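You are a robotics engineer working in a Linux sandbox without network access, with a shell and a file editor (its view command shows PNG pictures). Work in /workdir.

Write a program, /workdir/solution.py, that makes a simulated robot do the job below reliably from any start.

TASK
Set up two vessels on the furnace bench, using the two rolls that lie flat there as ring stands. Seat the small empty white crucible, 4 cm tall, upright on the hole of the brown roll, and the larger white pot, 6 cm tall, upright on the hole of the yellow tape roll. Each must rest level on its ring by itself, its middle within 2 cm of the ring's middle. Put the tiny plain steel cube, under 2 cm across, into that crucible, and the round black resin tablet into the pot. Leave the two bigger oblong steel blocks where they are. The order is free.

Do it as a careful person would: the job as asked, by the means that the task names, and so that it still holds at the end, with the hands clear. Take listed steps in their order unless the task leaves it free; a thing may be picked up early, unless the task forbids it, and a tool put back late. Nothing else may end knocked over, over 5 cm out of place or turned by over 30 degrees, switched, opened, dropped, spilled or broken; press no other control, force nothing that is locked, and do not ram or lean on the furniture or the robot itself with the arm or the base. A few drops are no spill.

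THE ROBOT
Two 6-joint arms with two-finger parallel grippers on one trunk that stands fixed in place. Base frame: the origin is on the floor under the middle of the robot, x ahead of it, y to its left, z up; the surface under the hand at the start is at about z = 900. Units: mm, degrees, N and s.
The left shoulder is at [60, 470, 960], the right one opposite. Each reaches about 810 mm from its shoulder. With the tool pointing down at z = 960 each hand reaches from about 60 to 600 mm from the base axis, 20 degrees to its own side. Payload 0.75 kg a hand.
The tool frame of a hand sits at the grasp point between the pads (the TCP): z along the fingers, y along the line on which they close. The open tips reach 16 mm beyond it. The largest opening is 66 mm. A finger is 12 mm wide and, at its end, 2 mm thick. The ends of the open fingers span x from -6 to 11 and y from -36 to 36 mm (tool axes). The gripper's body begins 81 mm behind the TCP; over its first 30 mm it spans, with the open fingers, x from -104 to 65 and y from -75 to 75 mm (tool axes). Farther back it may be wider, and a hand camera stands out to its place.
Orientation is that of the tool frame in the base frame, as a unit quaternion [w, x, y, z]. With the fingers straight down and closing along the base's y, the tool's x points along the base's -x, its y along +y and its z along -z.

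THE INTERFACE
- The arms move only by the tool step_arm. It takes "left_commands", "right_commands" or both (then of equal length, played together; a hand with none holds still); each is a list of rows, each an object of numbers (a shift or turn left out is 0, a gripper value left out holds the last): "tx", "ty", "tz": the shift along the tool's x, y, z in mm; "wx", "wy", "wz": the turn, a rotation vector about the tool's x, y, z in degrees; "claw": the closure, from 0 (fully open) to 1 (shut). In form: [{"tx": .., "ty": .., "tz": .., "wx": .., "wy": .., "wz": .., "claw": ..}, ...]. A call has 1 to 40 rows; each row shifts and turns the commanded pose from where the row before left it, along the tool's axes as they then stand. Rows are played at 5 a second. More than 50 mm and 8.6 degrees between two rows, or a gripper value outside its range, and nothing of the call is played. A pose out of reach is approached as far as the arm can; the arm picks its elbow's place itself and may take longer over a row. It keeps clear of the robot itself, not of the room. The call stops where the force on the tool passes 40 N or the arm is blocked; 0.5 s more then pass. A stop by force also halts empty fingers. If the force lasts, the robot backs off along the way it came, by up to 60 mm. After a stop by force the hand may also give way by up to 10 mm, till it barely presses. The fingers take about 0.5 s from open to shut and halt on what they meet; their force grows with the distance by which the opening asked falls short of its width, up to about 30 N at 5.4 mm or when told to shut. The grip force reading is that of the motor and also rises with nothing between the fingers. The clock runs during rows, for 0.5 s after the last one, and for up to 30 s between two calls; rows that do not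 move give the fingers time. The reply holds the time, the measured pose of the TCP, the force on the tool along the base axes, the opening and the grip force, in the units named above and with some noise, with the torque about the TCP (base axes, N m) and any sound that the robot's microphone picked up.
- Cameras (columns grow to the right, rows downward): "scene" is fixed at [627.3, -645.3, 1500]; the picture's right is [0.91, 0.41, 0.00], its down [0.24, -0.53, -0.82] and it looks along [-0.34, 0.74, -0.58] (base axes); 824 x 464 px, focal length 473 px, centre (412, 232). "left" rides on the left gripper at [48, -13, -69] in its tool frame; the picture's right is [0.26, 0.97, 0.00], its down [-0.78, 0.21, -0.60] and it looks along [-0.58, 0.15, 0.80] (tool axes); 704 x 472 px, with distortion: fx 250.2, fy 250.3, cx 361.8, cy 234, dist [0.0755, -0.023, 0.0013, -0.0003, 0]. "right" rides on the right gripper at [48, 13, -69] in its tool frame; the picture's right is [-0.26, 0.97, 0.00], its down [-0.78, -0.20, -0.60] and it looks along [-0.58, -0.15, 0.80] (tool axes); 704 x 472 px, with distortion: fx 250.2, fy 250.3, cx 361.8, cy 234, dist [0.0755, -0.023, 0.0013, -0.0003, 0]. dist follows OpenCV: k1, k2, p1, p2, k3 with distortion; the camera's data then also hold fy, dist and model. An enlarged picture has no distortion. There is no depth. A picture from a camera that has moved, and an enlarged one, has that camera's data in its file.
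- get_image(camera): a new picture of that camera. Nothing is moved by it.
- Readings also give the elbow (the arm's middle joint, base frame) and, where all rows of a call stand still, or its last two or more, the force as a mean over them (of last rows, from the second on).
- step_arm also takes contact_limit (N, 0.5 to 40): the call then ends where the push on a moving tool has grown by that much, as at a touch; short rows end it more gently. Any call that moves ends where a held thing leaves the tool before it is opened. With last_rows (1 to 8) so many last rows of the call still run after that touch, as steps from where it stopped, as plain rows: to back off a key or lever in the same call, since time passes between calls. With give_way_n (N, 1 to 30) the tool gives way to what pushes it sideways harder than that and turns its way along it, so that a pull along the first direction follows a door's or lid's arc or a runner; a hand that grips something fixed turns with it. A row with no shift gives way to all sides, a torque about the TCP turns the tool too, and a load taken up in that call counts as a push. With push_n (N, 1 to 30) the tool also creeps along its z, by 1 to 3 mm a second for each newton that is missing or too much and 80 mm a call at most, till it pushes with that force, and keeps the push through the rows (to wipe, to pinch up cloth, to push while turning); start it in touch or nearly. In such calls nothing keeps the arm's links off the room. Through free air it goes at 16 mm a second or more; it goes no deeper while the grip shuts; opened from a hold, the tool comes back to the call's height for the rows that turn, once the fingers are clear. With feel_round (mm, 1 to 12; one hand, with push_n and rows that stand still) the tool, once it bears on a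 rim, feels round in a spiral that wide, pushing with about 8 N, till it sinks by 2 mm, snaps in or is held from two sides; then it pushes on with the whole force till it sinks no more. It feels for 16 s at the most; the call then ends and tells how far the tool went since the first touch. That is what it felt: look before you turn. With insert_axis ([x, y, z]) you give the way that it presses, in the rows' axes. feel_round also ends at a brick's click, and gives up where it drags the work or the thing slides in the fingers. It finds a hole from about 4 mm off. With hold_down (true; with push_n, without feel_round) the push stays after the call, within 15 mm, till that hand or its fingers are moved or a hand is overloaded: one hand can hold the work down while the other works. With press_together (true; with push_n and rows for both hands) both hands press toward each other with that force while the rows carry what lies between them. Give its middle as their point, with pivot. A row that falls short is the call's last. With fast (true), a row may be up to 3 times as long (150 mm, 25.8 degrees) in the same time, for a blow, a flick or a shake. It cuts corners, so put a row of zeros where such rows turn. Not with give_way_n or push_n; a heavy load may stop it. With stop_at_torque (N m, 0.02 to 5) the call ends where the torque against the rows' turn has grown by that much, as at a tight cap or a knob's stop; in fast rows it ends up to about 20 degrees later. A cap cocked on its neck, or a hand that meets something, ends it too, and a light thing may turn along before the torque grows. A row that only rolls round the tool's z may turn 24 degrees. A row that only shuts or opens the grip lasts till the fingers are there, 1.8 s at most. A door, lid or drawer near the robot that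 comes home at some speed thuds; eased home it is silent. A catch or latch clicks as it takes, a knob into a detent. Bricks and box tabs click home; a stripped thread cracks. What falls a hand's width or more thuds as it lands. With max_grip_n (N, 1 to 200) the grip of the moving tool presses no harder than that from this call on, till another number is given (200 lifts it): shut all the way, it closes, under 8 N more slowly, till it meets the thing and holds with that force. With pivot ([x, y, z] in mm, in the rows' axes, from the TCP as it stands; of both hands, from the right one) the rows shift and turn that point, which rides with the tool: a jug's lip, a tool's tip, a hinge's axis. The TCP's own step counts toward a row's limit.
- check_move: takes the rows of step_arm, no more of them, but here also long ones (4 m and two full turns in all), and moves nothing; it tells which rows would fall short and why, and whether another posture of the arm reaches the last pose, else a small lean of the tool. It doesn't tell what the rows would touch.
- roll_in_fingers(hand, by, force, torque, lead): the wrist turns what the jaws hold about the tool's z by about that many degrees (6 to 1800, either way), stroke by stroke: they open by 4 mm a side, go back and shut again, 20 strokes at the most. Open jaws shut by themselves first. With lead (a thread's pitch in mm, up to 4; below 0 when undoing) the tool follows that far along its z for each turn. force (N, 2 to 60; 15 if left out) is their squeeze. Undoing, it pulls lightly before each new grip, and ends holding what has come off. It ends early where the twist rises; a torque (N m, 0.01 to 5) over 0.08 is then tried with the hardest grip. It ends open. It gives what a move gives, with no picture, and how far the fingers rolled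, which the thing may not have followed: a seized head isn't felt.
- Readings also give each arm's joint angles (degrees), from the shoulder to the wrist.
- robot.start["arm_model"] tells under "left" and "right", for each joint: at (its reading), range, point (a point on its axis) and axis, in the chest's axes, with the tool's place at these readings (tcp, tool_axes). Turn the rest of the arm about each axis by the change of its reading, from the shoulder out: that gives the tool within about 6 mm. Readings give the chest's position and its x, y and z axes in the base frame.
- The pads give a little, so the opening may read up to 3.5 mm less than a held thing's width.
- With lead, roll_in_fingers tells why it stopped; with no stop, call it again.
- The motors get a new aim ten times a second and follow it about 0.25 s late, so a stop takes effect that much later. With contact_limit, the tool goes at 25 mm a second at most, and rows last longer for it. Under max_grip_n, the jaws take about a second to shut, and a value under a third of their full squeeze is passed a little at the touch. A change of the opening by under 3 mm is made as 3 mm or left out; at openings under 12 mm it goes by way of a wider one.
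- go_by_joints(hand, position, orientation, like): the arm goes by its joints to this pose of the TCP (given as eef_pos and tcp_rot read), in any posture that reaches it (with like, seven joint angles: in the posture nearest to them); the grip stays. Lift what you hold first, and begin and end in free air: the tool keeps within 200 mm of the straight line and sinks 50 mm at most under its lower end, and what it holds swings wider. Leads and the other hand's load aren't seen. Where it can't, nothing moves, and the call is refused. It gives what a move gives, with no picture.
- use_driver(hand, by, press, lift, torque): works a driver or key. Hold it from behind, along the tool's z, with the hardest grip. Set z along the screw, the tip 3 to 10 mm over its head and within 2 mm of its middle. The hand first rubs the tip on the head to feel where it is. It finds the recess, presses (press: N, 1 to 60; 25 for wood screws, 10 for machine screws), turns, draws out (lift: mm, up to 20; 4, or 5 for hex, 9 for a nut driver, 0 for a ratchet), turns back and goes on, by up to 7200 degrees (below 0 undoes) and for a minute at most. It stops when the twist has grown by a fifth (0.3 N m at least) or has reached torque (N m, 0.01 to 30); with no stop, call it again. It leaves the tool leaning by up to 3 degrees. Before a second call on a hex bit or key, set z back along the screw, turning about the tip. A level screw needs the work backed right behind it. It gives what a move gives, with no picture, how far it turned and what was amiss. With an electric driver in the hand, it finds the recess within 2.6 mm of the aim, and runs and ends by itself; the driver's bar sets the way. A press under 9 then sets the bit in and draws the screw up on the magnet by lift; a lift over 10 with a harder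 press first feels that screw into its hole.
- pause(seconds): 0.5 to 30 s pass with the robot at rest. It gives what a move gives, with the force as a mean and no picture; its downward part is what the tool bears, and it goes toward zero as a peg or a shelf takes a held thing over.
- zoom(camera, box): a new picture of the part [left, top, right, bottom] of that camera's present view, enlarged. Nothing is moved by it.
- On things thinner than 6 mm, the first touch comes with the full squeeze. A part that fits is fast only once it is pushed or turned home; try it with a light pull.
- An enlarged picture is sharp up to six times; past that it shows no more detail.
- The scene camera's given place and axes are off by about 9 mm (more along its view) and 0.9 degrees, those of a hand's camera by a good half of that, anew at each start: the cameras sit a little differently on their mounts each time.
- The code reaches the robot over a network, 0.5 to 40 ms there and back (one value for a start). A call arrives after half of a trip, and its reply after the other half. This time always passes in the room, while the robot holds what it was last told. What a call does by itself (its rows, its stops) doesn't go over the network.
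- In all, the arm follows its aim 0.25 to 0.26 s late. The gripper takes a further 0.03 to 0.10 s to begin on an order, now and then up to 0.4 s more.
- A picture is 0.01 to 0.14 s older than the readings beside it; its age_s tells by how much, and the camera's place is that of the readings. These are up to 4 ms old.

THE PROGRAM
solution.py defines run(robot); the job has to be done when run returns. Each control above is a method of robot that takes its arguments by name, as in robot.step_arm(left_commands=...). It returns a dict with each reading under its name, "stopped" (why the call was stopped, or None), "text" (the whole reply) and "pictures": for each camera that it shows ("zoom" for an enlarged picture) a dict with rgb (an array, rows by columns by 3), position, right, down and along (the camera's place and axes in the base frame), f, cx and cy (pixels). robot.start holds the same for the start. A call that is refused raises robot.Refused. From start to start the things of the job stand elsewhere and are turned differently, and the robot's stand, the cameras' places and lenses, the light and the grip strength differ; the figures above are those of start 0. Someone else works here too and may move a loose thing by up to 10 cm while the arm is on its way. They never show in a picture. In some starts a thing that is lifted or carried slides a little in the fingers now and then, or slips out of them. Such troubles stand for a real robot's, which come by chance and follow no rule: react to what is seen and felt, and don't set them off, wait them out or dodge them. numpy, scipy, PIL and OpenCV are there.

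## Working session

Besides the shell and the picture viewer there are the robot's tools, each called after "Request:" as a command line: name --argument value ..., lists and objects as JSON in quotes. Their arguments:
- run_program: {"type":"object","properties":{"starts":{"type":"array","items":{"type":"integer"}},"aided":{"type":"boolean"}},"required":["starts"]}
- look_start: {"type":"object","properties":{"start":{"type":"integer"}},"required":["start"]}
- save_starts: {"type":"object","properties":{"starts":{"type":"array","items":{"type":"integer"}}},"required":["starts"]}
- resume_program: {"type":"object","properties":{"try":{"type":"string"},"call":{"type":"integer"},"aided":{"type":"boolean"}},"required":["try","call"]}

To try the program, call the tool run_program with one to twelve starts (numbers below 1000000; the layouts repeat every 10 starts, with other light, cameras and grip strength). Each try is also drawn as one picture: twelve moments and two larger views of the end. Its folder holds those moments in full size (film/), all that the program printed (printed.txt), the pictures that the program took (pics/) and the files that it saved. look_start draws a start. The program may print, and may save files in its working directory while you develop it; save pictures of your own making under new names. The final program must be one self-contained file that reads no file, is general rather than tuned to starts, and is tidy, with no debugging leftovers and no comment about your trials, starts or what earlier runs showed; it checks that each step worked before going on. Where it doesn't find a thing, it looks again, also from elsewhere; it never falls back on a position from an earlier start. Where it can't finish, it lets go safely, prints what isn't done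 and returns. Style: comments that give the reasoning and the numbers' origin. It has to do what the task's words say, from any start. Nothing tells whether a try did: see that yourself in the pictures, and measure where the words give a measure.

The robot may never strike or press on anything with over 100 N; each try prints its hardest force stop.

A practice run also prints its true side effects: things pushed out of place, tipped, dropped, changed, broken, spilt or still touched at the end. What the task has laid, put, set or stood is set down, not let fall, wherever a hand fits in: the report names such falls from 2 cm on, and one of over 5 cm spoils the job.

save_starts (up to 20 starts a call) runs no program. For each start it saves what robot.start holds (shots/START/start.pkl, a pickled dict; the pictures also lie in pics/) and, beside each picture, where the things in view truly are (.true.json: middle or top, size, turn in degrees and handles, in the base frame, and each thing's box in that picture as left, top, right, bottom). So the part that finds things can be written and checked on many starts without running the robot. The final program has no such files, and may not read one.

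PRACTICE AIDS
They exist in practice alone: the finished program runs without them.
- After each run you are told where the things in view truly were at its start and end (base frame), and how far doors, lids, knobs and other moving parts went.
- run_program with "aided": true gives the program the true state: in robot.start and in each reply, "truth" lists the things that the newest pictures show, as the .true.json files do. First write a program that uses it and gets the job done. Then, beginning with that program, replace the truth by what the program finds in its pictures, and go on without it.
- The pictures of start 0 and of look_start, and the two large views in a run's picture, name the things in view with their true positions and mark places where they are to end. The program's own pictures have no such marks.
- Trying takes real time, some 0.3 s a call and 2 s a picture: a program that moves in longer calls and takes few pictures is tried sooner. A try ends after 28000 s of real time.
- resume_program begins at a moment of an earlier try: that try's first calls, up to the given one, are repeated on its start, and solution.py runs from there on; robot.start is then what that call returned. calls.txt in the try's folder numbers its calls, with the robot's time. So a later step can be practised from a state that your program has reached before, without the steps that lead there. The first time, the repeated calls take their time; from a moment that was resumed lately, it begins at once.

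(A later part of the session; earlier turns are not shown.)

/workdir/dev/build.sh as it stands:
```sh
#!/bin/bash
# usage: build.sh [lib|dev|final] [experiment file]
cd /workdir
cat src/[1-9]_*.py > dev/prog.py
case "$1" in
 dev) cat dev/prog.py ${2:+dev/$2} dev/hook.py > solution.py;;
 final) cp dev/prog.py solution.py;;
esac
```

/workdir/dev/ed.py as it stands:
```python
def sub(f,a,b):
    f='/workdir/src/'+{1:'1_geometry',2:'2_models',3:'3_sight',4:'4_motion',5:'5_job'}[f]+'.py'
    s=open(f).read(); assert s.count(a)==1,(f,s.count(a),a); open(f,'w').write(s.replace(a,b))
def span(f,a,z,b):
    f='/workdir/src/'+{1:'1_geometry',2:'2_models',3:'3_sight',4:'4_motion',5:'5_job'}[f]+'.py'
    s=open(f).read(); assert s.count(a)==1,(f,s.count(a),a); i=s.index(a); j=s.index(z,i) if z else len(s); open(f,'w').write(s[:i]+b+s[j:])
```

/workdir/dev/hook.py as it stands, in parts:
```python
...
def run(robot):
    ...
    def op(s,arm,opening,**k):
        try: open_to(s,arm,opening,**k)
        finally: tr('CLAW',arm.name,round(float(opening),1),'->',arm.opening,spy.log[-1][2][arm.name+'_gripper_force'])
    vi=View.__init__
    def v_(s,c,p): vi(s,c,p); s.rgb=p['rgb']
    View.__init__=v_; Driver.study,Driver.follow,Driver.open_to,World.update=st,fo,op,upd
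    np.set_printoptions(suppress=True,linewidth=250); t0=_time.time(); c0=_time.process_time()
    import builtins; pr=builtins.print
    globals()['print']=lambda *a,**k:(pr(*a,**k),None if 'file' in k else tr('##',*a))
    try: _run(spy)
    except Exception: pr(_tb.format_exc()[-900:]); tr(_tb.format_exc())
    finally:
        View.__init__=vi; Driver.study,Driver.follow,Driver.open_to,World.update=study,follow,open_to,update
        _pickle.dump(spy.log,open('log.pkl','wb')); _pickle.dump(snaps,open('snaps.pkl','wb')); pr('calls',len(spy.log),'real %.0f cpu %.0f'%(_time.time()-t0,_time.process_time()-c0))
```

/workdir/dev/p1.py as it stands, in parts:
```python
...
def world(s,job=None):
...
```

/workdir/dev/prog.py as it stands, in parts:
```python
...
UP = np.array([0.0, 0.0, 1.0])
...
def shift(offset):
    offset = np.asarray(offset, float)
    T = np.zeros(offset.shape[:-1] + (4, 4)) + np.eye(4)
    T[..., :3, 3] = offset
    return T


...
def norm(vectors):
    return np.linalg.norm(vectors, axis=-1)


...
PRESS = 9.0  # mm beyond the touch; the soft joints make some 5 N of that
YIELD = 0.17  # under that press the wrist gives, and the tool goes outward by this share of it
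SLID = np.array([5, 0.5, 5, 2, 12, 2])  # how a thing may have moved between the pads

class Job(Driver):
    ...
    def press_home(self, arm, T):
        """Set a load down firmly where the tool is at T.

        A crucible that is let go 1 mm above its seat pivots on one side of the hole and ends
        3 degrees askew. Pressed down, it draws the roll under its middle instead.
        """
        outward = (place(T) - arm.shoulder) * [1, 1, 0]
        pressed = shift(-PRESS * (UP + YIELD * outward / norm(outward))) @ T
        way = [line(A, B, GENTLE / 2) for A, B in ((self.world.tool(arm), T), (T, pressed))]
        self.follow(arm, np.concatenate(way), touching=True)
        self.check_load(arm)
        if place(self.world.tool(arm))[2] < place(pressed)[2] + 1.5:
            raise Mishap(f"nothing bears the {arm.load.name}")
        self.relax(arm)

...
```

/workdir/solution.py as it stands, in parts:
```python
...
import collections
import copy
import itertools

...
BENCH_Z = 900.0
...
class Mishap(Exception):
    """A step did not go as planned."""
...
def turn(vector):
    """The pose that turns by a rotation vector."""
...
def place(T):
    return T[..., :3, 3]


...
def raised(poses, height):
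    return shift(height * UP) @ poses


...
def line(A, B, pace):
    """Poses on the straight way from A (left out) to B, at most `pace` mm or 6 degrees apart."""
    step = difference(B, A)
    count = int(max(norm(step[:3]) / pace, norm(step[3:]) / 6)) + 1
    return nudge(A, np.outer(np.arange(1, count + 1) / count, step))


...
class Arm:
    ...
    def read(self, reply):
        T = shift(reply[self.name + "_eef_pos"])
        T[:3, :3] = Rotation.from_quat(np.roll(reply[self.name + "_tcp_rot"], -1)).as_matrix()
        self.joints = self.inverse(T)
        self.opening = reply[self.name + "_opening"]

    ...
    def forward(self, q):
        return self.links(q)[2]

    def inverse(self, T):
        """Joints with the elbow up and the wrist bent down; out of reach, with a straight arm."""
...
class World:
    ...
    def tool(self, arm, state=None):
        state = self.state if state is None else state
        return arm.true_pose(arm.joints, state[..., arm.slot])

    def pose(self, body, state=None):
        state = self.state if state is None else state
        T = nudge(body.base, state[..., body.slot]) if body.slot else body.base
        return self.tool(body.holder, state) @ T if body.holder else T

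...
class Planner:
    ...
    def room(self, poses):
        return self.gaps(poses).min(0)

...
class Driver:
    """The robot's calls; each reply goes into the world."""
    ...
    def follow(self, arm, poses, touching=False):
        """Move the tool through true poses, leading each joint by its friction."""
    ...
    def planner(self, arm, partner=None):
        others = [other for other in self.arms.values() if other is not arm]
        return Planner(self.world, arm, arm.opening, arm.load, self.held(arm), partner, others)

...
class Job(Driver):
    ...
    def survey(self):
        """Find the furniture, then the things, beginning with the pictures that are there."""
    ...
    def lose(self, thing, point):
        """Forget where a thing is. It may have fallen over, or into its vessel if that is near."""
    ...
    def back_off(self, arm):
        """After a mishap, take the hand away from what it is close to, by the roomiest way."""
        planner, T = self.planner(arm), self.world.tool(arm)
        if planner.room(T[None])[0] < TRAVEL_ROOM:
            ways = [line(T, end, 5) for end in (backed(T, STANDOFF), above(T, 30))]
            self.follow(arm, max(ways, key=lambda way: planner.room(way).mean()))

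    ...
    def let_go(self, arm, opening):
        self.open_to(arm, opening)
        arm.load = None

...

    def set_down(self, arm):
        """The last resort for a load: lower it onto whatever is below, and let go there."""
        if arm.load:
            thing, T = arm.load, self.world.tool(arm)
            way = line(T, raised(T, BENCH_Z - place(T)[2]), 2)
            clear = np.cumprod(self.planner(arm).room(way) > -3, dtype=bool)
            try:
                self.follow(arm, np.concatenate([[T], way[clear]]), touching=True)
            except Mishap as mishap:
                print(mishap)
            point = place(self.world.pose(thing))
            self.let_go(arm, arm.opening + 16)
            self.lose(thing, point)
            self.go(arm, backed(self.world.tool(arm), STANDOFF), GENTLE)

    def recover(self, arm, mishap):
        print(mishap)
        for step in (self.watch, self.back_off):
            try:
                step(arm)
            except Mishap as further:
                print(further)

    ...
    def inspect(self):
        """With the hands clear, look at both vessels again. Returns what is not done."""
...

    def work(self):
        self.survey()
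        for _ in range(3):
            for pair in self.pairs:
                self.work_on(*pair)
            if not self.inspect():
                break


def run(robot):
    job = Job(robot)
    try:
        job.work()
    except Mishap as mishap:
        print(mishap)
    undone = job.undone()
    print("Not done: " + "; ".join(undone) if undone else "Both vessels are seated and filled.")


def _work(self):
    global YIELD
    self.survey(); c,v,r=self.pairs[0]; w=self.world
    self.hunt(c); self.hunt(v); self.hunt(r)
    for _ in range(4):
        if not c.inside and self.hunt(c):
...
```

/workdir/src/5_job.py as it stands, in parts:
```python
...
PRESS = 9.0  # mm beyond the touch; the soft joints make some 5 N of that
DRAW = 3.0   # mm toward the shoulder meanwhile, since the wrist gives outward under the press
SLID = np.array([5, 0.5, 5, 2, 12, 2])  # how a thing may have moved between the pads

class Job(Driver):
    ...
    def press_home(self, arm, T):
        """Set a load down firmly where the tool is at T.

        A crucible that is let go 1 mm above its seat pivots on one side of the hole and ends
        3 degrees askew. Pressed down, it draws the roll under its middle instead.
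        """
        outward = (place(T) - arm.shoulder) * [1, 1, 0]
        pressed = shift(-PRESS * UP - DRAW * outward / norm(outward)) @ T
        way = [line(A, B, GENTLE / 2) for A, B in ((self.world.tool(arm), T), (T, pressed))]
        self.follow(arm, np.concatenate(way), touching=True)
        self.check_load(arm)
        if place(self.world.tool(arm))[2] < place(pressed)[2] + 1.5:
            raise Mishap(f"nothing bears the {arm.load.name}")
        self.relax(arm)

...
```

Request:
run_program --starts '[25,27,20,23]' --aided true

```text
start 25: the program ran to its end; ended at 313 s after 263 calls; force stops 0; side effects: none; picture: runs/016_start25/film.png
truly, at the start (base frame, mm): crucible middle [465.0, -211.0, 920.0], turned -30.0 degrees; emery cloth roll middle [584.0, 34.0, 920.0], turned 83.0 degrees; dosing pot middle [400.0, 307.0, 930.0], turned 91.0 degrees; tape roll middle [345.0, 143.0, 925.0], turned 83.0 degrees; steel section middle [371.0, -150.0, 907.0], turned -164.0 degrees; resin tablet middle [282.0, 10.0, 911.0], turned -15.0 degrees; steel test block middle [389.0, -100.0, 908.0], turned -100.0 degrees; steel test block middle [389.0, 50.0, 908.0], turned -80.0 degrees; curing oven door middle [439.0, 383.0, 1207.0], turned to 0.0 degrees (shut 0.0, open 110.0); glued stud pair middle [320.0, 400.0, 938.0], turned 90.0 degrees; quench furnace drop gate middle [638.0, -220.0, 1083.0], slid to 0.0 (shut 0.0, open 122.0); quench furnace lid middle [681.0, -220.0, 1166.0], turned to -0.0 degrees (shut 0.0, open 100.0); quench pot middle [635.0, -220.0, 968.0], turned 90.0 degrees
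truly, at the end (base frame, mm): crucible middle [578.0, 38.0, 945.0], turned 8.0 degrees; emery cloth roll middle [578.0, 38.0, 920.0], turned 85.0 degrees; dosing pot middle [400.0, 307.0, 930.0], turned 91.0 degrees; tape roll middle [345.0, 143.0, 925.0], turned 83.0 degrees; steel section middle [577.0, 38.0, 936.0], turned -172.0 degrees; resin tablet middle [282.0, 10.0, 911.0], turned -15.0 degrees; steel test block middle [389.0, 50.0, 908.0], turned -80.0 degrees; steel test block middle [389.0, -100.0, 908.0], turned -100.0 degrees; quench pot middle [635.0, -220.0, 968.0], turned 90.0 degrees; quench furnace drop gate middle [638.0, -220.0, 1083.0], slid to 0.0 (shut 0.0, open 122.0); quench furnace heat switch middle [505.0, -422.0, 966.0], turned to 0.0 degrees (shut 0.0, open 90.0); quench furnace lid middle [681.0, -220.0, 1166.0], turned to -0.0 degrees (shut 0.0, open 100.0); curing oven door middle [439.0, 383.0, 1207.0], turned to 0.0 degrees (shut 0.0, open 110.0); glued stud pair middle [320.0, 400.0, 938.0], turned 90.0 degrees
truly, parts that move: curing oven door turns from 0 (shut) to 110 (open) degrees: 0 at the start, 0 to 0 on the way, 0 at the end; quench furnace drop gate slides from 0 (shut) to 122 (open) mm: 0 at the start, 0 to 0 on the way, 0 at the end; quench furnace lid turns from 0 (shut) to 100 (open) degrees: -0 at the start, -0 to -0 on the way, -0 at the end; curing oven power switch turns from 0 (shut) to 90 (open) degrees: 0 at the start, 0 to 0 on the way, 0 at the end; quench furnace heat switch turns from 0 (shut) to 90 (open) degrees: 0 at the start, 0 to 0 on the way, 0 at the end
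right hand: the cube to the crucible
from near by, the cube lies otherwise than was thought
right hand: the cube to the crucible
right hand: the crucible to the brown roll
RESULT 0.17 tilt 1 est 1.2 roll [585.0, 35.0, 920.0]
left hand: the crucible to the brown roll
RESULT 0 tilt 1 est 0.7 roll [585.0, 35.0, 920.0]
left hand: the crucible to the brown roll
RESULT 0.33 tilt 3 est 4.3 roll [584.0, 35.0, 920.0]
left hand: the crucible to the brown roll
RESULT 0.17 tilt 2 est 1.5 roll [583.0, 35.0, 920.0]
left hand: the crucible to the brown roll
RESULT 0 tilt 3 est 1.8 roll [582.0, 35.0, 920.0]
left hand: the crucible to the brown roll
RESULT 0.33 tilt 2 est 0.9 roll [581.0, 36.0, 920.0]
left hand: the crucible to the brown roll
RESULT 0.17 tilt 5 est 5.0 roll [581.0, 35.0, 920.0]
left hand: the crucible to the brown roll
RESULT 0 tilt 1 est 0.8 roll [582.0, 34.0, 920.0]
left hand: the crucible to the brown roll
RESULT 0.33 tilt 1 est 0.4 roll [578.0, 38.0, 920.0]
Not done: the tablet was not seen in the pot; the pot does not sit level on the yellow roll
calls 264 real 590 cpu 47

start 27: the program ran to its end; ended at 331 s after 261 calls; force stops 0; side effects: none; picture: runs/016_start27/film.png
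truly, at the start (base frame, mm): crucible middle [351.0, -197.0, 920.0], turned 15.0 degrees; emery cloth roll middle [510.0, -48.0, 920.0], turned 49.0 degrees; dosing pot middle [350.0, 333.0, 930.0], turned 90.0 degrees; tape roll middle [334.0, 211.0, 925.0], turned -89.0 degrees; steel section middle [427.0, -300.0, 907.0], turned 125.0 degrees; resin tablet middle [317.0, -90.0, 911.0], turned 167.0 degrees; steel test block middle [390.0, 51.0, 908.0], turned -80.0 degrees; steel test block middle [390.0, -99.0, 908.0], turned -100.0 degrees; quench furnace heat switch middle [555.0, -272.0, 966.0], turned to 0.0 degrees (shut 0.0, open 90.0); quench furnace drop gate middle [688.0, -70.0, 1083.0], slid to 0.0 (shut 0.0, open 122.0)
truly, at the end (base frame, mm): crucible middle [509.0, -46.0, 945.0], turned -2.0 degrees; emery cloth roll middle [509.0, -46.0, 920.0], turned 48.0 degrees; dosing pot middle [350.0, 333.0, 930.0], turned 90.0 degrees; tape roll middle [334.0, 211.0, 925.0], turned -89.0 degrees; steel section middle [509.0, -46.0, 936.0], turned -136.0 degrees; resin tablet middle [317.0, -90.0, 911.0], turned 167.0 degrees; steel test block middle [390.0, -99.0, 908.0], turned -100.0 degrees; steel test block middle [390.0, 51.0, 908.0], turned -80.0 degrees; quench pot middle [685.0, -70.0, 968.0], turned 90.0 degrees; quench furnace drop gate middle [688.0, -70.0, 1083.0], slid to 0.0 (shut 0.0, open 122.0); quench furnace heat switch middle [555.0, -272.0, 966.0], turned to 0.0 degrees (shut 0.0, open 90.0); quench furnace lid middle [731.0, -70.0, 1166.0], turned to -0.0 degrees (shut 0.0, open 100.0)
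truly, parts that move: quench furnace heat switch turns from 0 (shut) to 90 (open) degrees: 0 at the start, 0 to 0 on the way, 0 at the end; quench furnace drop gate slides from 0 (shut) to 122 (open) mm: 0 at the start, 0 to 0 on the way, 0 at the end; curing oven door turns from 0 (shut) to 110 (open) degrees: 0 at the start, 0 to 0 on the way, 0 at the end; curing oven heat dial turns from 0 (shut) to 180 (open) degrees: -0 at the start, -0 to -0 on the way, -0 at the end; curing oven power switch turns from 0 (shut) to 90 (open) degrees: 0 at the start, 0 to 0 on the way, 0 at the end; quench furnace lid turns from 0 (shut) to 100 (open) degrees: -0 at the start, -0 to -0 on the way, -0 at the end
right hand: the cube to the crucible
right hand: the crucible to the brown roll
RESULT 0.17 tilt 3 est 2.1 roll [510.0, -48.0, 920.0]
left hand: the crucible to the brown roll
RESULT 0 tilt 0 est 1.9 roll [511.0, -47.0, 920.0]
left hand: the crucible to the brown roll
RESULT 0.33 tilt 2 est 3.0 roll [511.0, -47.0, 920.0]
left hand: the crucible to the brown roll
RESULT 0.17 tilt 2 est 0.3 roll [511.0, -47.0, 920.0]
left hand: the crucible to the brown roll
RESULT 0 tilt 6 est 5.9 roll [511.0, -48.0, 920.0]
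right hand: the crucible to the brown roll
RESULT 0.33 tilt 1 est 1.0 roll [511.0, -47.0, 920.0]
left hand: the crucible to the brown roll
RESULT 0.17 tilt 4 est 2.8 roll [510.0, -46.0, 920.0]
left hand: the crucible to the brown roll
RESULT 0 tilt 3 est 2.2 roll [511.0, -47.0, 920.0]
left hand: the crucible to the brown roll
RESULT 0.33 tilt 2 est 1.0 roll [509.0, -46.0, 920.0]
Not done: the tablet was not seen in the pot; the pot does not sit level on the yellow roll
calls 262 real 630 cpu 56

start 20: the program ran to its end; ended at 286 s after 234 calls; force stops 0; side effects: none; picture: runs/016_start20/film.png
truly, at the start (base frame, mm): crucible middle [427.0, -158.0, 920.0], turned 56.0 degrees; emery cloth roll middle [548.0, 8.0, 920.0], turned 18.0 degrees; dosing pot middle [382.0, 197.0, 930.0], turned 55.0 degrees; tape roll middle [305.0, 89.0, 925.0], turned -178.0 degrees; steel section middle [456.0, -287.0, 907.0], turned -49.0 degrees; resin tablet middle [419.0, -68.0, 911.0], turned -46.0 degrees; steel test block middle [340.0, -159.0, 908.0], turned -100.0 degrees; steel test block middle [340.0, -9.0, 908.0], turned -80.0 degrees; curing oven door middle [439.0, 383.0, 1207.0], turned to 0.0 degrees (shut 0.0, open 110.0); glued stud pair middle [320.0, 400.0, 938.0], turned 90.0 degrees; quench furnace drop gate middle [638.0, -220.0, 1083.0], slid to 0.0 (shut 0.0, open 122.0); quench furnace lid middle [681.0, -220.0, 1166.0], turned to -0.0 degrees (shut 0.0, open 100.0); quench pot middle [635.0, -220.0, 968.0], turned 90.0 degrees; curing oven heat dial middle [435.0, 451.0, 962.0], turned to 0.0 degrees (shut 0.0, open 180.0)
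truly, at the end (base frame, mm): crucible middle [544.0, 4.0, 945.0], turned 4.0 degrees; emery cloth roll middle [544.0, 3.0, 920.0], turned 20.0 degrees; dosing pot middle [382.0, 197.0, 930.0], turned 55.0 degrees; tape roll middle [305.0, 89.0, 925.0], turned -178.0 degrees; steel section middle [545.0, 3.0, 937.0], turned -41.0 degrees; resin tablet middle [419.0, -68.0, 911.0], turned -46.0 degrees; steel test block middle [340.0, -9.0, 908.0], turned -80.0 degrees; glued stud pair middle [330.0, 500.0, 938.0], turned 90.0 degrees; glued stud pair middle [320.0, 400.0, 938.0], turned 90.0 degrees; steel test block middle [340.0, -159.0, 908.0], turned -100.0 degrees; quench pot middle [635.0, -220.0, 968.0], turned 90.0 degrees; quench furnace drop gate middle [638.0, -220.0, 1083.0], slid to 0.0 (shut 0.0, open 122.0); curing oven door middle [439.0, 383.0, 1207.0], turned to 0.0 degrees (shut 0.0, open 110.0); curing oven heat dial middle [435.0, 451.0, 962.0], turned to 0.0 degrees (shut 0.0, open 180.0); curing oven power switch middle [435.0, 569.0, 962.0], turned to 0.0 degrees (shut 0.0, open 90.0); quench furnace lid middle [681.0, -220.0, 1166.0], turned to -0.0 degrees (shut 0.0, open 100.0)
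truly, parts that move: curing oven door turns from 0 (shut) to 110 (open) degrees: 0 at the start, 0 to 0 on the way, 0 at the end; quench furnace drop gate slides from 0 (shut) to 122 (open) mm: 0 at the start, 0 to 0 on the way, 0 at the end; quench furnace lid turns from 0 (shut) to 100 (open) degrees: -0 at the start, -0 to -0 on the way, -0 at the end; curing oven heat dial turns from 0 (shut) to 180 (open) degrees: 0 at the start, 0 to 0 on the way, 0 at the end; curing oven power switch turns from 0 (shut) to 90 (open) degrees: 0 at the start, 0 to 0 on the way, 0 at the end; quench furnace heat switch turns from 0 (shut) to 90 (open) degrees: 0 at the start, 0 to 0 on the way, 0 at the end
right hand: the cube to the crucible
from near by, the cube lies otherwise than was thought
right hand: the cube to the crucible
right hand: the crucible to the brown roll
RESULT 0.17 tilt 1 est 1.0 roll [548.0, 8.0, 920.0]
right hand: the crucible to the brown roll
RESULT 0 tilt 6 est 5.0 roll [548.0, 8.0, 920.0]
right hand: the crucible to the brown roll
RESULT 0.33 tilt 1 est 1.0 roll [548.0, 8.0, 920.0]
right hand: the crucible to the brown roll
RESULT 0.17 tilt 1 est 1.5 roll [548.0, 8.0, 920.0]
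right hand: the crucible to the brown roll
RESULT 0 tilt 4 est 3.5 roll [549.0, 8.0, 920.0]
right hand: the crucible to the brown roll
RESULT 0.33 tilt 1 est 0.7 roll [547.0, 7.0, 920.0]
right hand: the crucible to the brown roll
RESULT 0.17 tilt 2 est 1.8 roll [547.0, 6.0, 920.0]
right hand: the crucible to the brown roll
RESULT 0 tilt 2 est 1.1 roll [547.0, 6.0, 920.0]
right hand: the crucible to the brown roll
RESULT 0.33 tilt 0 est 0.5 roll [544.0, 3.0, 920.0]
Not done: the tablet was not seen in the pot; the pot does not sit level on the yellow roll
calls 235 real 543 cpu 45

start 23: the program ran to its end; ended at 300 s after 233 calls; force stops 0; side effects: none; picture: runs/016_start23/film.png
truly, at the start (base frame, mm): crucible middle [429.0, -288.0, 920.0], turned 62.0 degrees; emery cloth roll middle [621.0, -3.0, 920.0], turned -109.0 degrees; dosing pot middle [424.0, 269.0, 930.0], turned 17.0 degrees; tape roll middle [484.0, 40.0, 925.0], turned 0.0 degrees; steel section middle [541.0, -267.0, 907.0], turned -10.0 degrees; resin tablet middle [415.0, -129.0, 911.0], turned -94.0 degrees; glued stud pair middle [380.0, 450.0, 938.0], turned 90.0 degrees; curing oven door middle [489.0, 333.0, 1207.0], turned to 0.0 degrees (shut 0.0, open 110.0); steel test block middle [390.0, -188.0, 908.0], turned -100.0 degrees; glued stud pair middle [370.0, 350.0, 938.0], turned 90.0 degrees; curing oven power switch middle [485.0, 519.0, 962.0], turned to 0.0 degrees (shut 0.0, open 90.0); curing oven heat dial middle [485.0, 401.0, 962.0], turned to 0.0 degrees (shut 0.0, open 180.0); steel test block middle [390.0, -38.0, 908.0], turned -80.0 degrees; quench furnace drop gate middle [688.0, -270.0, 1083.0], slid to 0.0 (shut 0.0, open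 122.0); quench pot middle [685.0, -270.0, 968.0], turned 90.0 degrees; quench furnace lid middle [731.0, -270.0, 1166.0], turned to -0.0 degrees (shut 0.0, open 100.0)
truly, at the end (base frame, mm): crucible middle [621.0, -10.0, 945.0], turned 4.0 degrees; emery cloth roll middle [621.0, -10.0, 920.0], turned -107.0 degrees; dosing pot middle [424.0, 269.0, 930.0], turned 17.0 degrees; tape roll middle [484.0, 40.0, 925.0], turned 0.0 degrees; steel section middle [620.0, -10.0, 936.0], turned -176.0 degrees; resin tablet middle [415.0, -129.0, 911.0], turned -94.0 degrees; steel test block middle [390.0, -38.0, 908.0], turned -80.0 degrees; glued stud pair middle [380.0, 450.0, 938.0], turned 90.0 degrees; quench pot middle [685.0, -270.0, 968.0], turned 90.0 degrees; steel test block middle [390.0, -188.0, 908.0], turned -100.0 degrees; glued stud pair middle [370.0, 350.0, 938.0], turned 90.0 degrees; quench furnace drop gate middle [688.0, -270.0, 1083.0], slid to 0.0 (shut 0.0, open 122.0); curing oven power switch middle [485.0, 519.0, 962.0], turned to 0.0 degrees (shut 0.0, open 90.0); curing oven door middle [489.0, 333.0, 1207.0], turned to 0.0 degrees (shut 0.0, open 110.0); curing oven heat dial middle [485.0, 401.0, 962.0], turned to 0.0 degrees (shut 0.0, open 180.0); quench furnace lid middle [731.0, -270.0, 1166.0], turned to -0.0 degrees (shut 0.0, open 100.0)
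truly, parts that move: curing oven door turns from 0 (shut) to 110 (open) degrees: 0 at the start, 0 to 0 on the way, 0 at the end; curing oven power switch turns from 0 (shut) to 90 (open) degrees: 0 at the start, 0 to 0 on the way, 0 at the end; curing oven heat dial turns from 0 (shut) to 180 (open) degrees: 0 at the start, 0 to 0 on the way, 0 at the end; quench furnace drop gate slides from 0 (shut) to 122 (open) mm: 0 at the start, 0 to 0 on the way, 0 at the end; quench furnace lid turns from 0 (shut) to 100 (open) degrees: -0 at the start, -0 to -0 on the way, -0 at the end
right hand: the cube to the crucible
from near by, the cube lies otherwise than was thought
right hand: the cube to the crucible
right hand: the crucible to the brown roll
the right arm stopped: stopped in row 18 (right hand): the held thing left the tool; the commanded pose is now the measured one
the crucible has slipped out of the fingers
RESULT 0.17 tilt 0 est -1.0 roll [621.0, -3.0, 920.0]
right hand: the crucible to the brown roll
RESULT 0 tilt 4 est 3.3 roll [621.0, -3.0, 920.0]
right hand: the crucible to the brown roll
RESULT 0.33 tilt 1 est 1.9 roll [620.0, -5.0, 920.0]
right hand: the crucible to the brown roll
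RESULT 0.17 tilt 2 est 0.9 roll [620.0, -7.0, 920.0]
right hand: the crucible to the brown roll
RESULT 0 tilt 2 est 1.2 roll [621.0, -6.0, 920.0]
right hand: the crucible to the brown roll
RESULT 0.33 tilt 1 est 0.5 roll [620.0, -9.0, 920.0]
right hand: the crucible to the brown roll
RESULT 0.17 tilt 1 est 0.7 roll [620.0, -10.0, 920.0]
right hand: the crucible to the brown roll
RESULT 0 tilt 2 est 1.5 roll [622.0, -9.0, 920.0]
right hand: the crucible to the brown roll
RESULT 0.33 tilt 1 est 1.4 roll [621.0, -10.0, 920.0]
Not done: the cube was not seen in the crucible; the tablet was not seen in the pot; the pot does not sit level on the yellow roll
calls 234 real 589 cpu 62
```

```bash
cd /workdir; cd dev; python3 - <<'E'
from ed import *
sub(5,'''YIELD = 0.17  # under that press the wrist gives, and the tool goes outward by this share of it
''','''DRAW = 3.0   # mm toward the shoulder meanwhile, since the wrist gives outward under the press
''')
sub(5,'shift(-PRESS * (UP + YIELD * outward / norm(outward))) @ T','shift(-PRESS * UP - DRAW * outward / norm(outward)) @ T')
E
cd ..; grep -n "slipped" -B8 -A34 runs/016_start23/trace.txt | cut -c1-200
```

```text
69-41  true crucible [429.0, -288.0, 920.0] tilt 0 z [900.0, 940.0] est [432.2 -288.5 920.7] lean 0.0
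70-42 CLAW right 0.0 -> 44.0 12.3
71-43 MOVE right 6 to [434. -299.6 965.] az 105 t 55 miss [-0.4 -0.3 -1.2 -0.2 0.1 -0.] q [100. 56. 85. -120.] F 9 
72-44 LOOK right 250 pot 0.00/26?; stud 0.11/9; brown 0.63/124; crucib 0.75/224; block 0.78/9 | new [] | dtool [-0. -0.2 0. 0.1 -0.1 0.]
73-44  true crucible [428.0, -294.0, 944.0] tilt 0 z [924.0, 964.0] est [431.7 -296. 945.] lean 1.8
74-44  held [-1. 0.1 -3.4 -0.3 -2.1 -0.5]
75-45 MOVE right 24 to [616.7 -10.3 996.7] az 45 t 53 miss [-73.7 -28.8 -10.6 0.7 -0.5 4.2] q [78. 27. 22. -27.] F 7 stopped in row 18 (right hand): the held thing left the tool; the commanded pose is
76-45 ## the right arm stopped: stopped in row 18 (right hand): the held thing left the tool; the commanded pose is now the measured one
77:45 ## the crucible has slipped out of the fingers
78-45 ## RESULT 0.17 tilt 0 est -1.0 roll [621.0, -3.0, 920.0]
79-46 LOOK scene 1903 brown 0.98/181; pot 0.52/23; tablet 0.79/95; block 0.91/100 | new ['crucible'] | dtool 
80-46  INSIDE cube 0 votes 0
81-46 ## right hand: the crucible to the brown roll
82-47 CLAW right 66.0 -> 65.7 0.0
83-48 MOVE right 3 to [512.9 -120.4 967.5] az 60 t 55 miss [0.1 -1.5 -3.6 -0.2 0.4 -0.2] q [98. 70. 28. -82.] F 20 
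84-49 LOOK right 250 yellow 0.98/113; brown 0.69/157; pot 0.72/25; crucib 0.69/161; stud 0.91/22 | new [] | dtool [1.3 0.3 -1.5 -0. 0.1 -0.1]
85-49  true crucible [531.0, -82.0, 920.0] tilt 0 z [900.0, 940.0] est [535.2 -81.5 920.1] lean 0.0
86-49  INSIDE cube 0 votes 0
87-50 MOVE right 4 to [520.9 -106.2 956.1] az 60 t 55 miss [-0.7 -0.1 1.6 -0.2 -0.3 -0.1] q [95. 70. 27. -82.] F 16 
88-51 LOOK right 250 yellow 0.97/117; brown 0.63/154; pot 0.81/21; crucib 0.69/184; stud 0.95/21 | new [] | dtool [0. 0.4 -0.3 0. 0. 0.]
89-51  true crucible [531.0, -82.0, 920.0] tilt 0 z [900.0, 940.0] est [535.1 -81.4 920.1] lean 0.0
90-51  INSIDE cube 0 votes 0
91-52 MOVE right 6 to [531.1 -88.4 941.8] az 60 t 55 miss [0. -0.7 0.1 -0.1 -0.4 0.1] q [91. 71. 26. -82.] F 17 
92-53 LOOK right 250 yellow 1.00/97; brown 0.90/40; pot 0.67/12; crucib 0.58/218; stud 0.89/18 | new [] | dtool [0.2 -0.2 0.6 0. -0. 0.]
93-53  true crucible [531.0, -82.0, 920.0] tilt 0 z [900.0, 940.0] est [535. -81.5 920.2] lean 0.0
94-53  INSIDE cube 0 votes 0
95-54 CLAW right 0.0 -> 42.8 12.5
96-55 MOVE right 6 to [529.5 -92.3 968.6] az 60 t 55 miss [-0.2 0.5 -5.5 -0.3 0.5 -0.1] q [90. 64. 28. -75.] F 10 
97-56 LOOK right 250 yellow 0.91/276; brown 0.97/31; pot 0.78/27; crucib 0.69/200; stud 0.77/26 | new [] | dtool [-0.2 -0.2 -0.3 -0. -0. 0.]
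98-56  true crucible [529.0, -86.0, 940.0] tilt 0 z [920.0, 961.0] est [532.5 -85.9 941.] lean 1.3
99-56  INSIDE cube 0 votes 0
100-56  held [0.8 0.2 -0.9 0.1 -1.4 0.1]
101-57 MOVE right 9 to [612.4 -9. 999.8] az 30 t 54 miss [-0.9 -2.2 -0.5 0. 0.2 -0.3] q [45. -13. 38. 22.] F 33 
102-58 LOOK right 250 brown 0.93/274; crucib 0.71/205 | new [] | dtool [-0.2 2.5 -0.1 0.2 -0.1 0.1]
103-58  true crucible [614.0, -6.0, 977.0] tilt 2 z [956.0, 998.0] est [616.6 -5.2 977.4] lean 0.1
104-58  INSIDE cube 0 votes 0
105-58  held [0.9 0.2 -1. 0.3 -1.4 -0.1]
106-59 MOVE right 3 to [615.2 -7.5 989.8] az 30 t 54 miss [-1.1 1.7 0.9 -0. -0. -0.] q [44. -13. 38. 22.] F 25 
107-60 MOVE right 1 to [615.2 -7.5 989.8] az 30 t 54 miss [0.2 0.1 0.5 0. 0.1 0.] q [44. -13. 38. 22.] F 30 
108-61 LOOK right 250 brown 0.90/282; crucib 0.67/205 | new [] | dtool [-0.1 0.3 0.2 0. -0. -0.]
109-61  true crucible [618.0, -5.0, 968.0] tilt 2 z [947.0, 989.0] est [620.7 -3.7 968.4] lean 0.2
110-61  INSIDE cube 0 votes 0
111-61  held [0.9 0.2 -1. 0.5 -1.3 0.]
```

```bash
cd /workdir/dev; export OMP_NUM_THREADS=1 OPENBLAS_NUM_THREADS=1; python3 - <<'E'
from ed import *
span(5,'    def work(self):',None,'''    def work(self):
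        self.survey()
        for _ in range(3):
            for pair in self.pairs:
                self.safely(self.work_on, *pair)
            if not self.inspect():
                break

    def safely(self, part, *arguments):
        """Do a part of the job; whatever ends it early, the hands are left empty."""
        try:
            part(*arguments)
        except Exception as error:
            print(f"broken off: {error}")
            for arm in self.arms.values():
                self.set_down(arm)


def run(robot):
    job = Job(robot)
    job.safely(job.work)
    undone = job.undone()
    print("Not done: " + "; ".join(undone) if undone else "Both vessels are seated and filled.")
''')
span(5,'    def set_down(self, arm):','    def recover(','''    def set_down(self, arm):
        """The last resort for a load: lower it onto whatever is below, and let go there."""
        if arm.load:
            thing, T = arm.load, self.world.tool(arm)
            way = line(T, raised(T, BENCH_Z - place(T)[2]), 2)
            clear = np.cumprod(self.planner(arm).room(way) > -3, dtype=bool)
            with contextlib.suppress(Mishap):  # a stop on the way down is a touch
                self.follow(arm, np.concatenate([[T], way[clear]]), touching=True)
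            point = place(self.world.pose(thing))
            self.let_go(arm, arm.opening + 16)
            self.lose(thing, point)
            with contextlib.suppress(Mishap):
                self.back_off(arm)

''')
sub(1,'import copy\n','import contextlib\nimport copy\n')
E
python3 - <<'E'
s=open('hook.py').read()
if 'broken off' not in s:
    s=s.replace("globals()['print']=lambda *a,**k:(pr(*a,**k),None if 'file' in k else tr('##',*a))","globals()['print']=lambda *a,**k:(pr(*[str(x)[:75] for x in a] if 'file' not in k else a,**k),None if 'file' in k else tr('##',*a),tr(_tb.format_exc()) if 'file' not in k and 'broken off' in str(a[0]) else None)")
    open('hook.py','w').write(s)
E
cat > x_slip.py <<'E'


# experiment: drop each thing once while it is carried
import time as _t
_rng=np.random.default_rng(int(_t.time()*1000)%2**31); _dropped=collections.Counter(); _play=Driver.play; _travel=Driver.travel; _armed=[None]
def _trav(self,arm,goal):
    _armed[0]=None
    if arm.load and not _dropped[arm.load.name] and _rng.random()<0.8: _armed[0]=arm.load
    try: _travel(self,arm,goal)
    finally: _armed[0]=None
def _pl(self,arm,rows,**o):
    if _armed[0] is None or _armed[0] is not arm.load or len(rows)<5: return _play(self,arm,rows,**o)
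    i=int(_rng.integers(1,len(rows)-1)); _dropped[arm.load.name]+=1; _armed[0]=None
    claw=float(np.clip(1-(arm.opening+9)/66,0,1)); rows=rows[:i]+[dict(r,claw=claw) for r in rows[i:i+2]]+[{},{}]
    for r in rows[:i+2]:
        S=shift([r.get('tx',0),r.get('ty',0),r.get('tz',0)])@turn([r.get('wx',0),r.get('wy',0),r.get('wz',0)])
        arm.command=arm.inverse(arm.forward(arm.command)@S)
    _play(self,arm,rows[:40]); _play(self,arm,[{'claw':1.0},{},{},{}])
    print('DROP',arm.load.name,place(self.world.pose(arm.load)).round())
    raise Mishap('injected')
Driver.play,Driver.travel=_pl,_trav
E
./build.sh dev x_slip.py; python3 -c "import ast;ast.parse(open('../solution.py').read())"
```

```text
(no output)
```

Request:
run_program --starts '[30,31,32,34]' --aided true

```text
start 30: the program ran to its end; ended at 196 s after 128 calls; force stops 0; side effects: none; picture: runs/017_start30/film.png
truly, at the start (base frame, mm): crucible middle [427.0, -158.0, 920.0], turned 56.0 degrees; emery cloth roll middle [548.0, 8.0, 920.0], turned 18.0 degrees; dosing pot middle [382.0, 197.0, 930.0], turned 55.0 degrees; tape roll middle [305.0, 89.0, 925.0], turned -178.0 degrees; steel section middle [456.0, -288.0, 907.0], turned -49.0 degrees; resin tablet middle [419.0, -68.0, 911.0], turned -46.0 degrees; steel test block middle [340.0, -159.0, 908.0], turned -100.0 degrees; steel test block middle [340.0, -9.0, 908.0], turned -80.0 degrees; quench furnace drop gate middle [638.0, -220.0, 1083.0], slid to 0.0 (shut 0.0, open 122.0); curing oven door middle [439.0, 383.0, 1207.0], turned to 0.0 degrees (shut 0.0, open 110.0); quench furnace lid middle [681.0, -220.0, 1166.0], turned to -0.0 degrees (shut 0.0, open 100.0); quench pot middle [635.0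, -220.0, 968.0], turned 90.0 degrees; glued stud pair middle [320.0, 400.0, 938.0], turned 90.0 degrees; curing oven heat dial middle [435.0, 451.0, 962.0], turned to 0.0 degrees (shut 0.0, open 180.0)
truly, at the end (base frame, mm): crucible middle [546.0, 7.0, 944.0], turned 87.0 degrees; emery cloth roll middle [546.0, 7.0, 920.0], turned 19.0 degrees; dosing pot middle [305.0, 87.0, 980.0], turned 25.0 degrees; tape roll middle [306.0, 88.0, 925.0], turned -178.0 degrees; resin tablet middle [301.0, 90.0, 965.0], turned -32.0 degrees; glued stud pair middle [330.0, 500.0, 938.0], turned 90.0 degrees; glued stud pair middle [320.0, 400.0, 938.0], turned 90.0 degrees; curing oven door middle [439.0, 383.0, 1207.0], turned to 0.0 degrees (shut 0.0, open 110.0); quench furnace heat switch middle [505.0, -422.0, 966.0], turned to -0.0 degrees (shut 0.0, open 90.0); steel test block middle [340.0, -159.0, 908.0], turned -100.0 degrees
truly, parts that move: quench furnace drop gate slides from 0 (shut) to 122 (open) mm: 0 at the start, 0 to 0 on the way, 0 at the end; curing oven door turns from 0 (shut) to 110 (open) degrees: 0 at the start, 0 to 0 on the way, 0 at the end; quench furnace lid turns from 0 (shut) to 100 (open) degrees: -0 at the start, -0 to -0 on the way, -0 at the end; curing oven heat dial turns from 0 (shut) to 180 (open) degrees: 0 at the start, 0 to 0 on the way, 0 at the end; curing oven power switch turns from 0 (shut) to 90 (open) degrees: -0 at the start, -0 to -0 on the way, -0 at the end; quench furnace heat switch turns from 0 (shut) to 90 (open) degrees: -0 at the start, -0 to -0 on the way, -0 at the end
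right hand: the cube to the crucible
from near by, the cube lies otherwise than was thought
right hand: the cube to the crucible
DROP cube [ 405. -172.  956.]
injected
the cube has slipped out of the fingers
right hand: the cube to the crucible
right hand: the crucible to the brown roll
DROP crucible [510. -45. 968.]
injected
the crucible has slipped out of the fingers
right hand: the crucible to the brown roll
left hand: the pot to the yellow roll
left hand: the tablet to the pot
Both vessels are seated and filled.
calls 129 real 336 cpu 49

start 31: the program ran to its end; ended at 459 s after 232 calls; force stops 0; side effects: none; picture: runs/017_start31/film.png
truly, at the start (base frame, mm): crucible middle [277.0, -429.0, 920.0], turned -3.0 degrees; emery cloth roll middle [448.0, -209.0, 920.0], turned -65.0 degrees; dosing pot middle [323.0, 202.0, 930.0], turned -91.0 degrees; tape roll middle [397.0, 13.0, 925.0], turned 161.0 degrees; steel section middle [499.0, -374.0, 907.0], turned 83.0 degrees; resin tablet middle [274.0, -86.0, 911.0], turned 164.0 degrees; curing oven door middle [439.0, 383.0, 1207.0], turned to 0.0 degrees (shut 0.0, open 110.0); glued stud pair middle [330.0, 500.0, 938.0], turned 90.0 degrees; glued stud pair middle [320.0, 400.0, 938.0], turned 90.0 degrees; curing oven heat dial middle [435.0, 451.0, 962.0], turned to 0.0 degrees (shut 0.0, open 180.0); steel test block middle [340.0, -240.0, 908.0], turned -100.0 degrees; curing oven power switch middle [435.0, 569.0, 962.0], turned to -0.0 degrees (shut 0.0, open 90.0); quench furnace heat switch middle [505.0, -422.0, 966.0], turned to -0.0 degrees (shut 0.0, open 90.0); steel test block middle [340.0, -90.0, 908.0], turned -80.0 degrees; quench furnace drop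 gate middle [638.0, -220.0, 1083.0], slid to 0.0 (shut 0.0, open 122.0); quench furnace lid middle [681.0, -220.0, 1166.0], turned to -0.0 degrees (shut 0.0, open 100.0)
truly, at the end (base frame, mm): crucible middle [449.0, -209.0, 945.0], turned -24.0 degrees; emery cloth roll middle [449.0, -209.0, 920.0], turned -65.0 degrees; dosing pot middle [397.0, 13.0, 980.0], turned -93.0 degrees; tape roll middle [397.0, 13.0, 925.0], turned 161.0 degrees; steel section middle [451.0, -209.0, 939.0], turned 180.0 degrees; resin tablet middle [398.0, 16.0, 965.0], turned -152.0 degrees; curing oven door middle [439.0, 383.0, 1207.0], turned to 0.0 degrees (shut 0.0, open 110.0); quench furnace heat switch middle [505.0, -422.0, 966.0], turned to -0.0 degrees (shut 0.0, open 90.0); steel test block middle [340.0, -240.0, 908.0], turned -100.0 degrees; steel test block middle [340.0, -90.0, 908.0], turned -80.0 degrees
truly, parts that move: curing oven door turns from 0 (shut) to 110 (open) degrees: 0 at the start, 0 to 0 on the way, 0 at the end; curing oven heat dial turns from 0 (shut) to 180 (open) degrees: 0 at the start, 0 to 0 on the way, 0 at the end; curing oven power switch turns from 0 (shut) to 90 (open) degrees: -0 at the start, -0 to -0 on the way, -0 at the end; quench furnace heat switch turns from 0 (shut) to 90 (open) degrees: -0 at the start, -0 to -0 on the way, -0 at the end; quench furnace drop gate slides from 0 (shut) to 122 (open) mm: 0 at the start, 0 to 0 on the way, 0 at the end; quench furnace lid turns from 0 (shut) to 100 (open) degrees: -0 at the start, -0 to -0 on the way, -0 at the end
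right hand: the crucible to the brown roll
DROP crucible [ 281. -370.  937.]
injected
the crucible has slipped out of the fingers
right hand: the crucible to the brown roll
right hand: the cube to the crucible
DROP cube [ 412. -285.  986.]
injected
the cube has slipped out of the fingers
right hand: the cube to the crucible
left hand: the tablet to the pot
DROP tablet [314.  80. 969.]
injected
the tablet has slipped out of the fingers
left hand: the tablet to the pot
left hand: the pot to the yellow roll
DROP pot [313.  93. 956.]
injected
the pot has slipped out of the fingers
right hand: the pot to the yellow roll
Both vessels are seated and filled.
calls 233 real 648 cpu 90

start 32: the program ran to its end; ended at 692 s after 283 calls; force stops 0; side effects: preform on the floor; picture: runs/017_start32/film.png
truly, at the start (base frame, mm): crucible middle [571.0, -327.0, 920.0], turned -76.0 degrees; emery cloth roll middle [542.0, -131.0, 920.0], turned 179.0 degrees; dosing pot middle [459.0, 187.0, 930.0], turned -82.0 degrees; tape roll middle [481.0, 56.0, 925.0], turned -160.0 degrees; steel section middle [498.0, -340.0, 907.0], turned 90.0 degrees; resin tablet middle [397.0, -132.0, 911.0], turned -61.0 degrees; steel test block middle [440.0, -44.0, 908.0], turned -80.0 degrees; curing oven door middle [539.0, 333.0, 1207.0], turned to 0.0 degrees (shut 0.0, open 110.0); glued stud pair middle [420.0, 350.0, 938.0], turned 90.0 degrees; steel test block middle [440.0, -194.0, 908.0], turned -100.0 degrees
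truly, at the end (base frame, mm): crucible middle [542.0, -131.0, 945.0], turned -80.0 degrees; emery cloth roll middle [542.0, -131.0, 920.0], turned 178.0 degrees; dosing pot middle [483.0, 55.0, 980.0], turned -156.0 degrees; tape roll middle [481.0, 55.0, 925.0], turned -159.0 degrees; glued stud pair middle [430.0, 450.0, 938.0], turned 90.0 degrees; glued stud pair middle [420.0, 350.0, 938.0], turned 90.0 degrees; curing oven power switch middle [535.0, 519.0, 962.0], turned to 0.0 degrees (shut 0.0, open 90.0); curing oven door middle [539.0, 333.0, 1207.0], turned to 0.0 degrees (shut 0.0, open 110.0); curing oven heat dial middle [535.0, 401.0, 962.0], turned to 0.0 degrees (shut 0.0, open 180.0); quench furnace heat switch middle [605.0, -472.0, 966.0], turned to -0.0 degrees (shut 0.0, open 90.0)
truly, parts that move: curing oven door turns from 0 (shut) to 110 (open) degrees: 0 at the start, 0 to 0 on the way, 0 at the end; quench furnace heat switch turns from 0 (shut) to 90 (open) degrees: -0 at the start, -0 to -0 on the way, -0 at the end; curing oven heat dial turns from 0 (shut) to 180 (open) degrees: 0 at the start, 0 to 0 on the way, 0 at the end; curing oven power switch turns from 0 (shut) to 90 (open) degrees: 0 at the start, 0 to 0 on the way, 0 at the end; quench furnace drop gate slides from 0 (shut) to 122 (open) mm: 0 at the start, 0 to 0 on the way, 0 at the end; quench furnace lid turns from 0 (shut) to 100 (open) degrees: -0 at the start, -0 to -0 on the way, -0 at the end
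right hand: the crucible to the brown roll
the crucible is not where it was
right hand: the cube to the crucible
from near by, the cube lies otherwise than was thought
right hand: the cube to the crucible
from near by, the cube lies otherwise than was thought
right hand: the cube to the crucible
from near by, the cube lies otherwise than was thought
right hand: the cube to the crucible
from near by, the cube lies otherwise than was thought
right hand: the cube to the crucible
DROP cube [ 471. -248.  962.]
injected
the cube has slipped out of the fingers
right hand: the cube to the crucible
right hand: the crucible to the brown roll
DROP crucible [ 536. -152.  959.]
injected
the crucible has slipped out of the fingers
right hand: the crucible to the brown roll
left hand: the tablet to the pot
DROP tablet [388.  19. 958.]
injected
the tablet has slipped out of the fingers
left hand: the tablet to the pot
left hand: the pot to the yellow roll
DROP pot [481.  52. 968.]
injected
the pot has slipped out of the fingers
left hand: the pot to the yellow roll
Not done: the tablet was not seen in the pot
calls 284 real 978 cpu 141

start 34: the program ran to its end; ended at 593 s after 217 calls; force stops 0; side effects: none; picture: runs/017_start34/film.png
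truly, at the start (base frame, mm): crucible middle [367.0, -331.0, 920.0], turned 77.0 degrees; emery cloth roll middle [490.0, -144.0, 920.0], turned 77.0 degrees; dosing pot middle [411.0, 138.0, 930.0], turned -137.0 degrees; tape roll middle [500.0, -2.0, 925.0], turned -101.0 degrees; steel section middle [537.0, -311.0, 907.0], turned 143.0 degrees; resin tablet middle [364.0, -131.0, 911.0], turned -86.0 degrees; glued stud pair middle [380.0, 450.0, 938.0], turned 90.0 degrees; curing oven door middle [489.0, 333.0, 1207.0], turned to 0.0 degrees (shut 0.0, open 110.0); glued stud pair middle [370.0, 350.0, 938.0], turned 90.0 degrees; steel test block middle [390.0, -226.0, 908.0], turned -100.0 degrees; curing oven power switch middle [485.0, 519.0, 962.0], turned to 0.0 degrees (shut 0.0, open 90.0); curing oven heat dial middle [485.0, 401.0, 962.0], turned to -0.0 degrees (shut 0.0, open 180.0); steel test block middle [390.0, -76.0, 908.0], turned -80.0 degrees; quench furnace drop gate middle [688.0, -270.0, 1083.0], slid to 0.0 (shut 0.0, open 122.0); quench pot middle [685.0, -270.0, 968.0], turned 90.0 degrees
truly, at the end (base frame, mm): crucible middle [490.0, -146.0, 944.0], turned 102.0 degrees; emery cloth roll middle [490.0, -146.0, 920.0], turned 78.0 degrees; dosing pot middle [411.0, 138.0, 930.0], turned -137.0 degrees; tape roll middle [500.0, -2.0, 925.0], turned -101.0 degrees; resin tablet middle [475.0, 76.0, 918.0], turned 29.0 degrees; glued stud pair middle [380.0, 450.0, 938.0], turned 90.0 degrees; glued stud pair middle [370.0, 350.0, 938.0], turned 90.0 degrees; curing oven door middle [489.0, 333.0, 1207.0], turned to 0.0 degrees (shut 0.0, open 110.0); steel test block middle [390.0, -226.0, 908.0], turned -100.0 degrees
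truly, parts that move: curing oven door turns from 0 (shut) to 110 (open) degrees: 0 at the start, 0 to 0 on the way, 0 at the end; curing oven power switch turns from 0 (shut) to 90 (open) degrees: 0 at the start, 0 to 0 on the way, 0 at the end; curing oven heat dial turns from 0 (shut) to 180 (open) degrees: -0 at the start, -0 to -0 on the way, -0 at the end; quench furnace drop gate slides from 0 (shut) to 122 (open) mm: 0 at the start, 0 to 0 on the way, 0 at the end; quench furnace lid turns from 0 (shut) to 100 (open) degrees: -0 at the start, -0 to -0 on the way, -0 at the end; quench furnace heat switch turns from 0 (shut) to 90 (open) degrees: 0 at the start, 0 to 0 on the way, 0 at the end
right hand: the cube to the crucible
DROP cube [ 445. -312.  952.]
injected
the cube has slipped out of the fingers
right hand: the cube to the crucible
right hand: the crucible to the brown roll
DROP crucible [ 485. -139.  958.]
injected
the crucible has slipped out of the fingers
no way is seen to bring the crucible to the brown roll; looking closer
no way is seen to bring the crucible to the brown roll; looking closer
left hand: the tablet to the pot
DROP tablet [373. -18. 968.]
injected
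the tablet has slipped out of the fingers
no way is seen to bring the tablet to the pot; looking closer
no way is seen to bring the tablet to the pot; looking closer
no way is seen to bring the tablet to the pot; looking closer
no way is seen to bring the tablet to the pot; looking closer
no way is seen to bring the tablet to the pot; looking closer
no way is seen to bring the tablet to the pot; looking closer
Not done: the tablet was not seen in the pot; the crucible does not sit lev
calls 218 real 863 cpu 137
```

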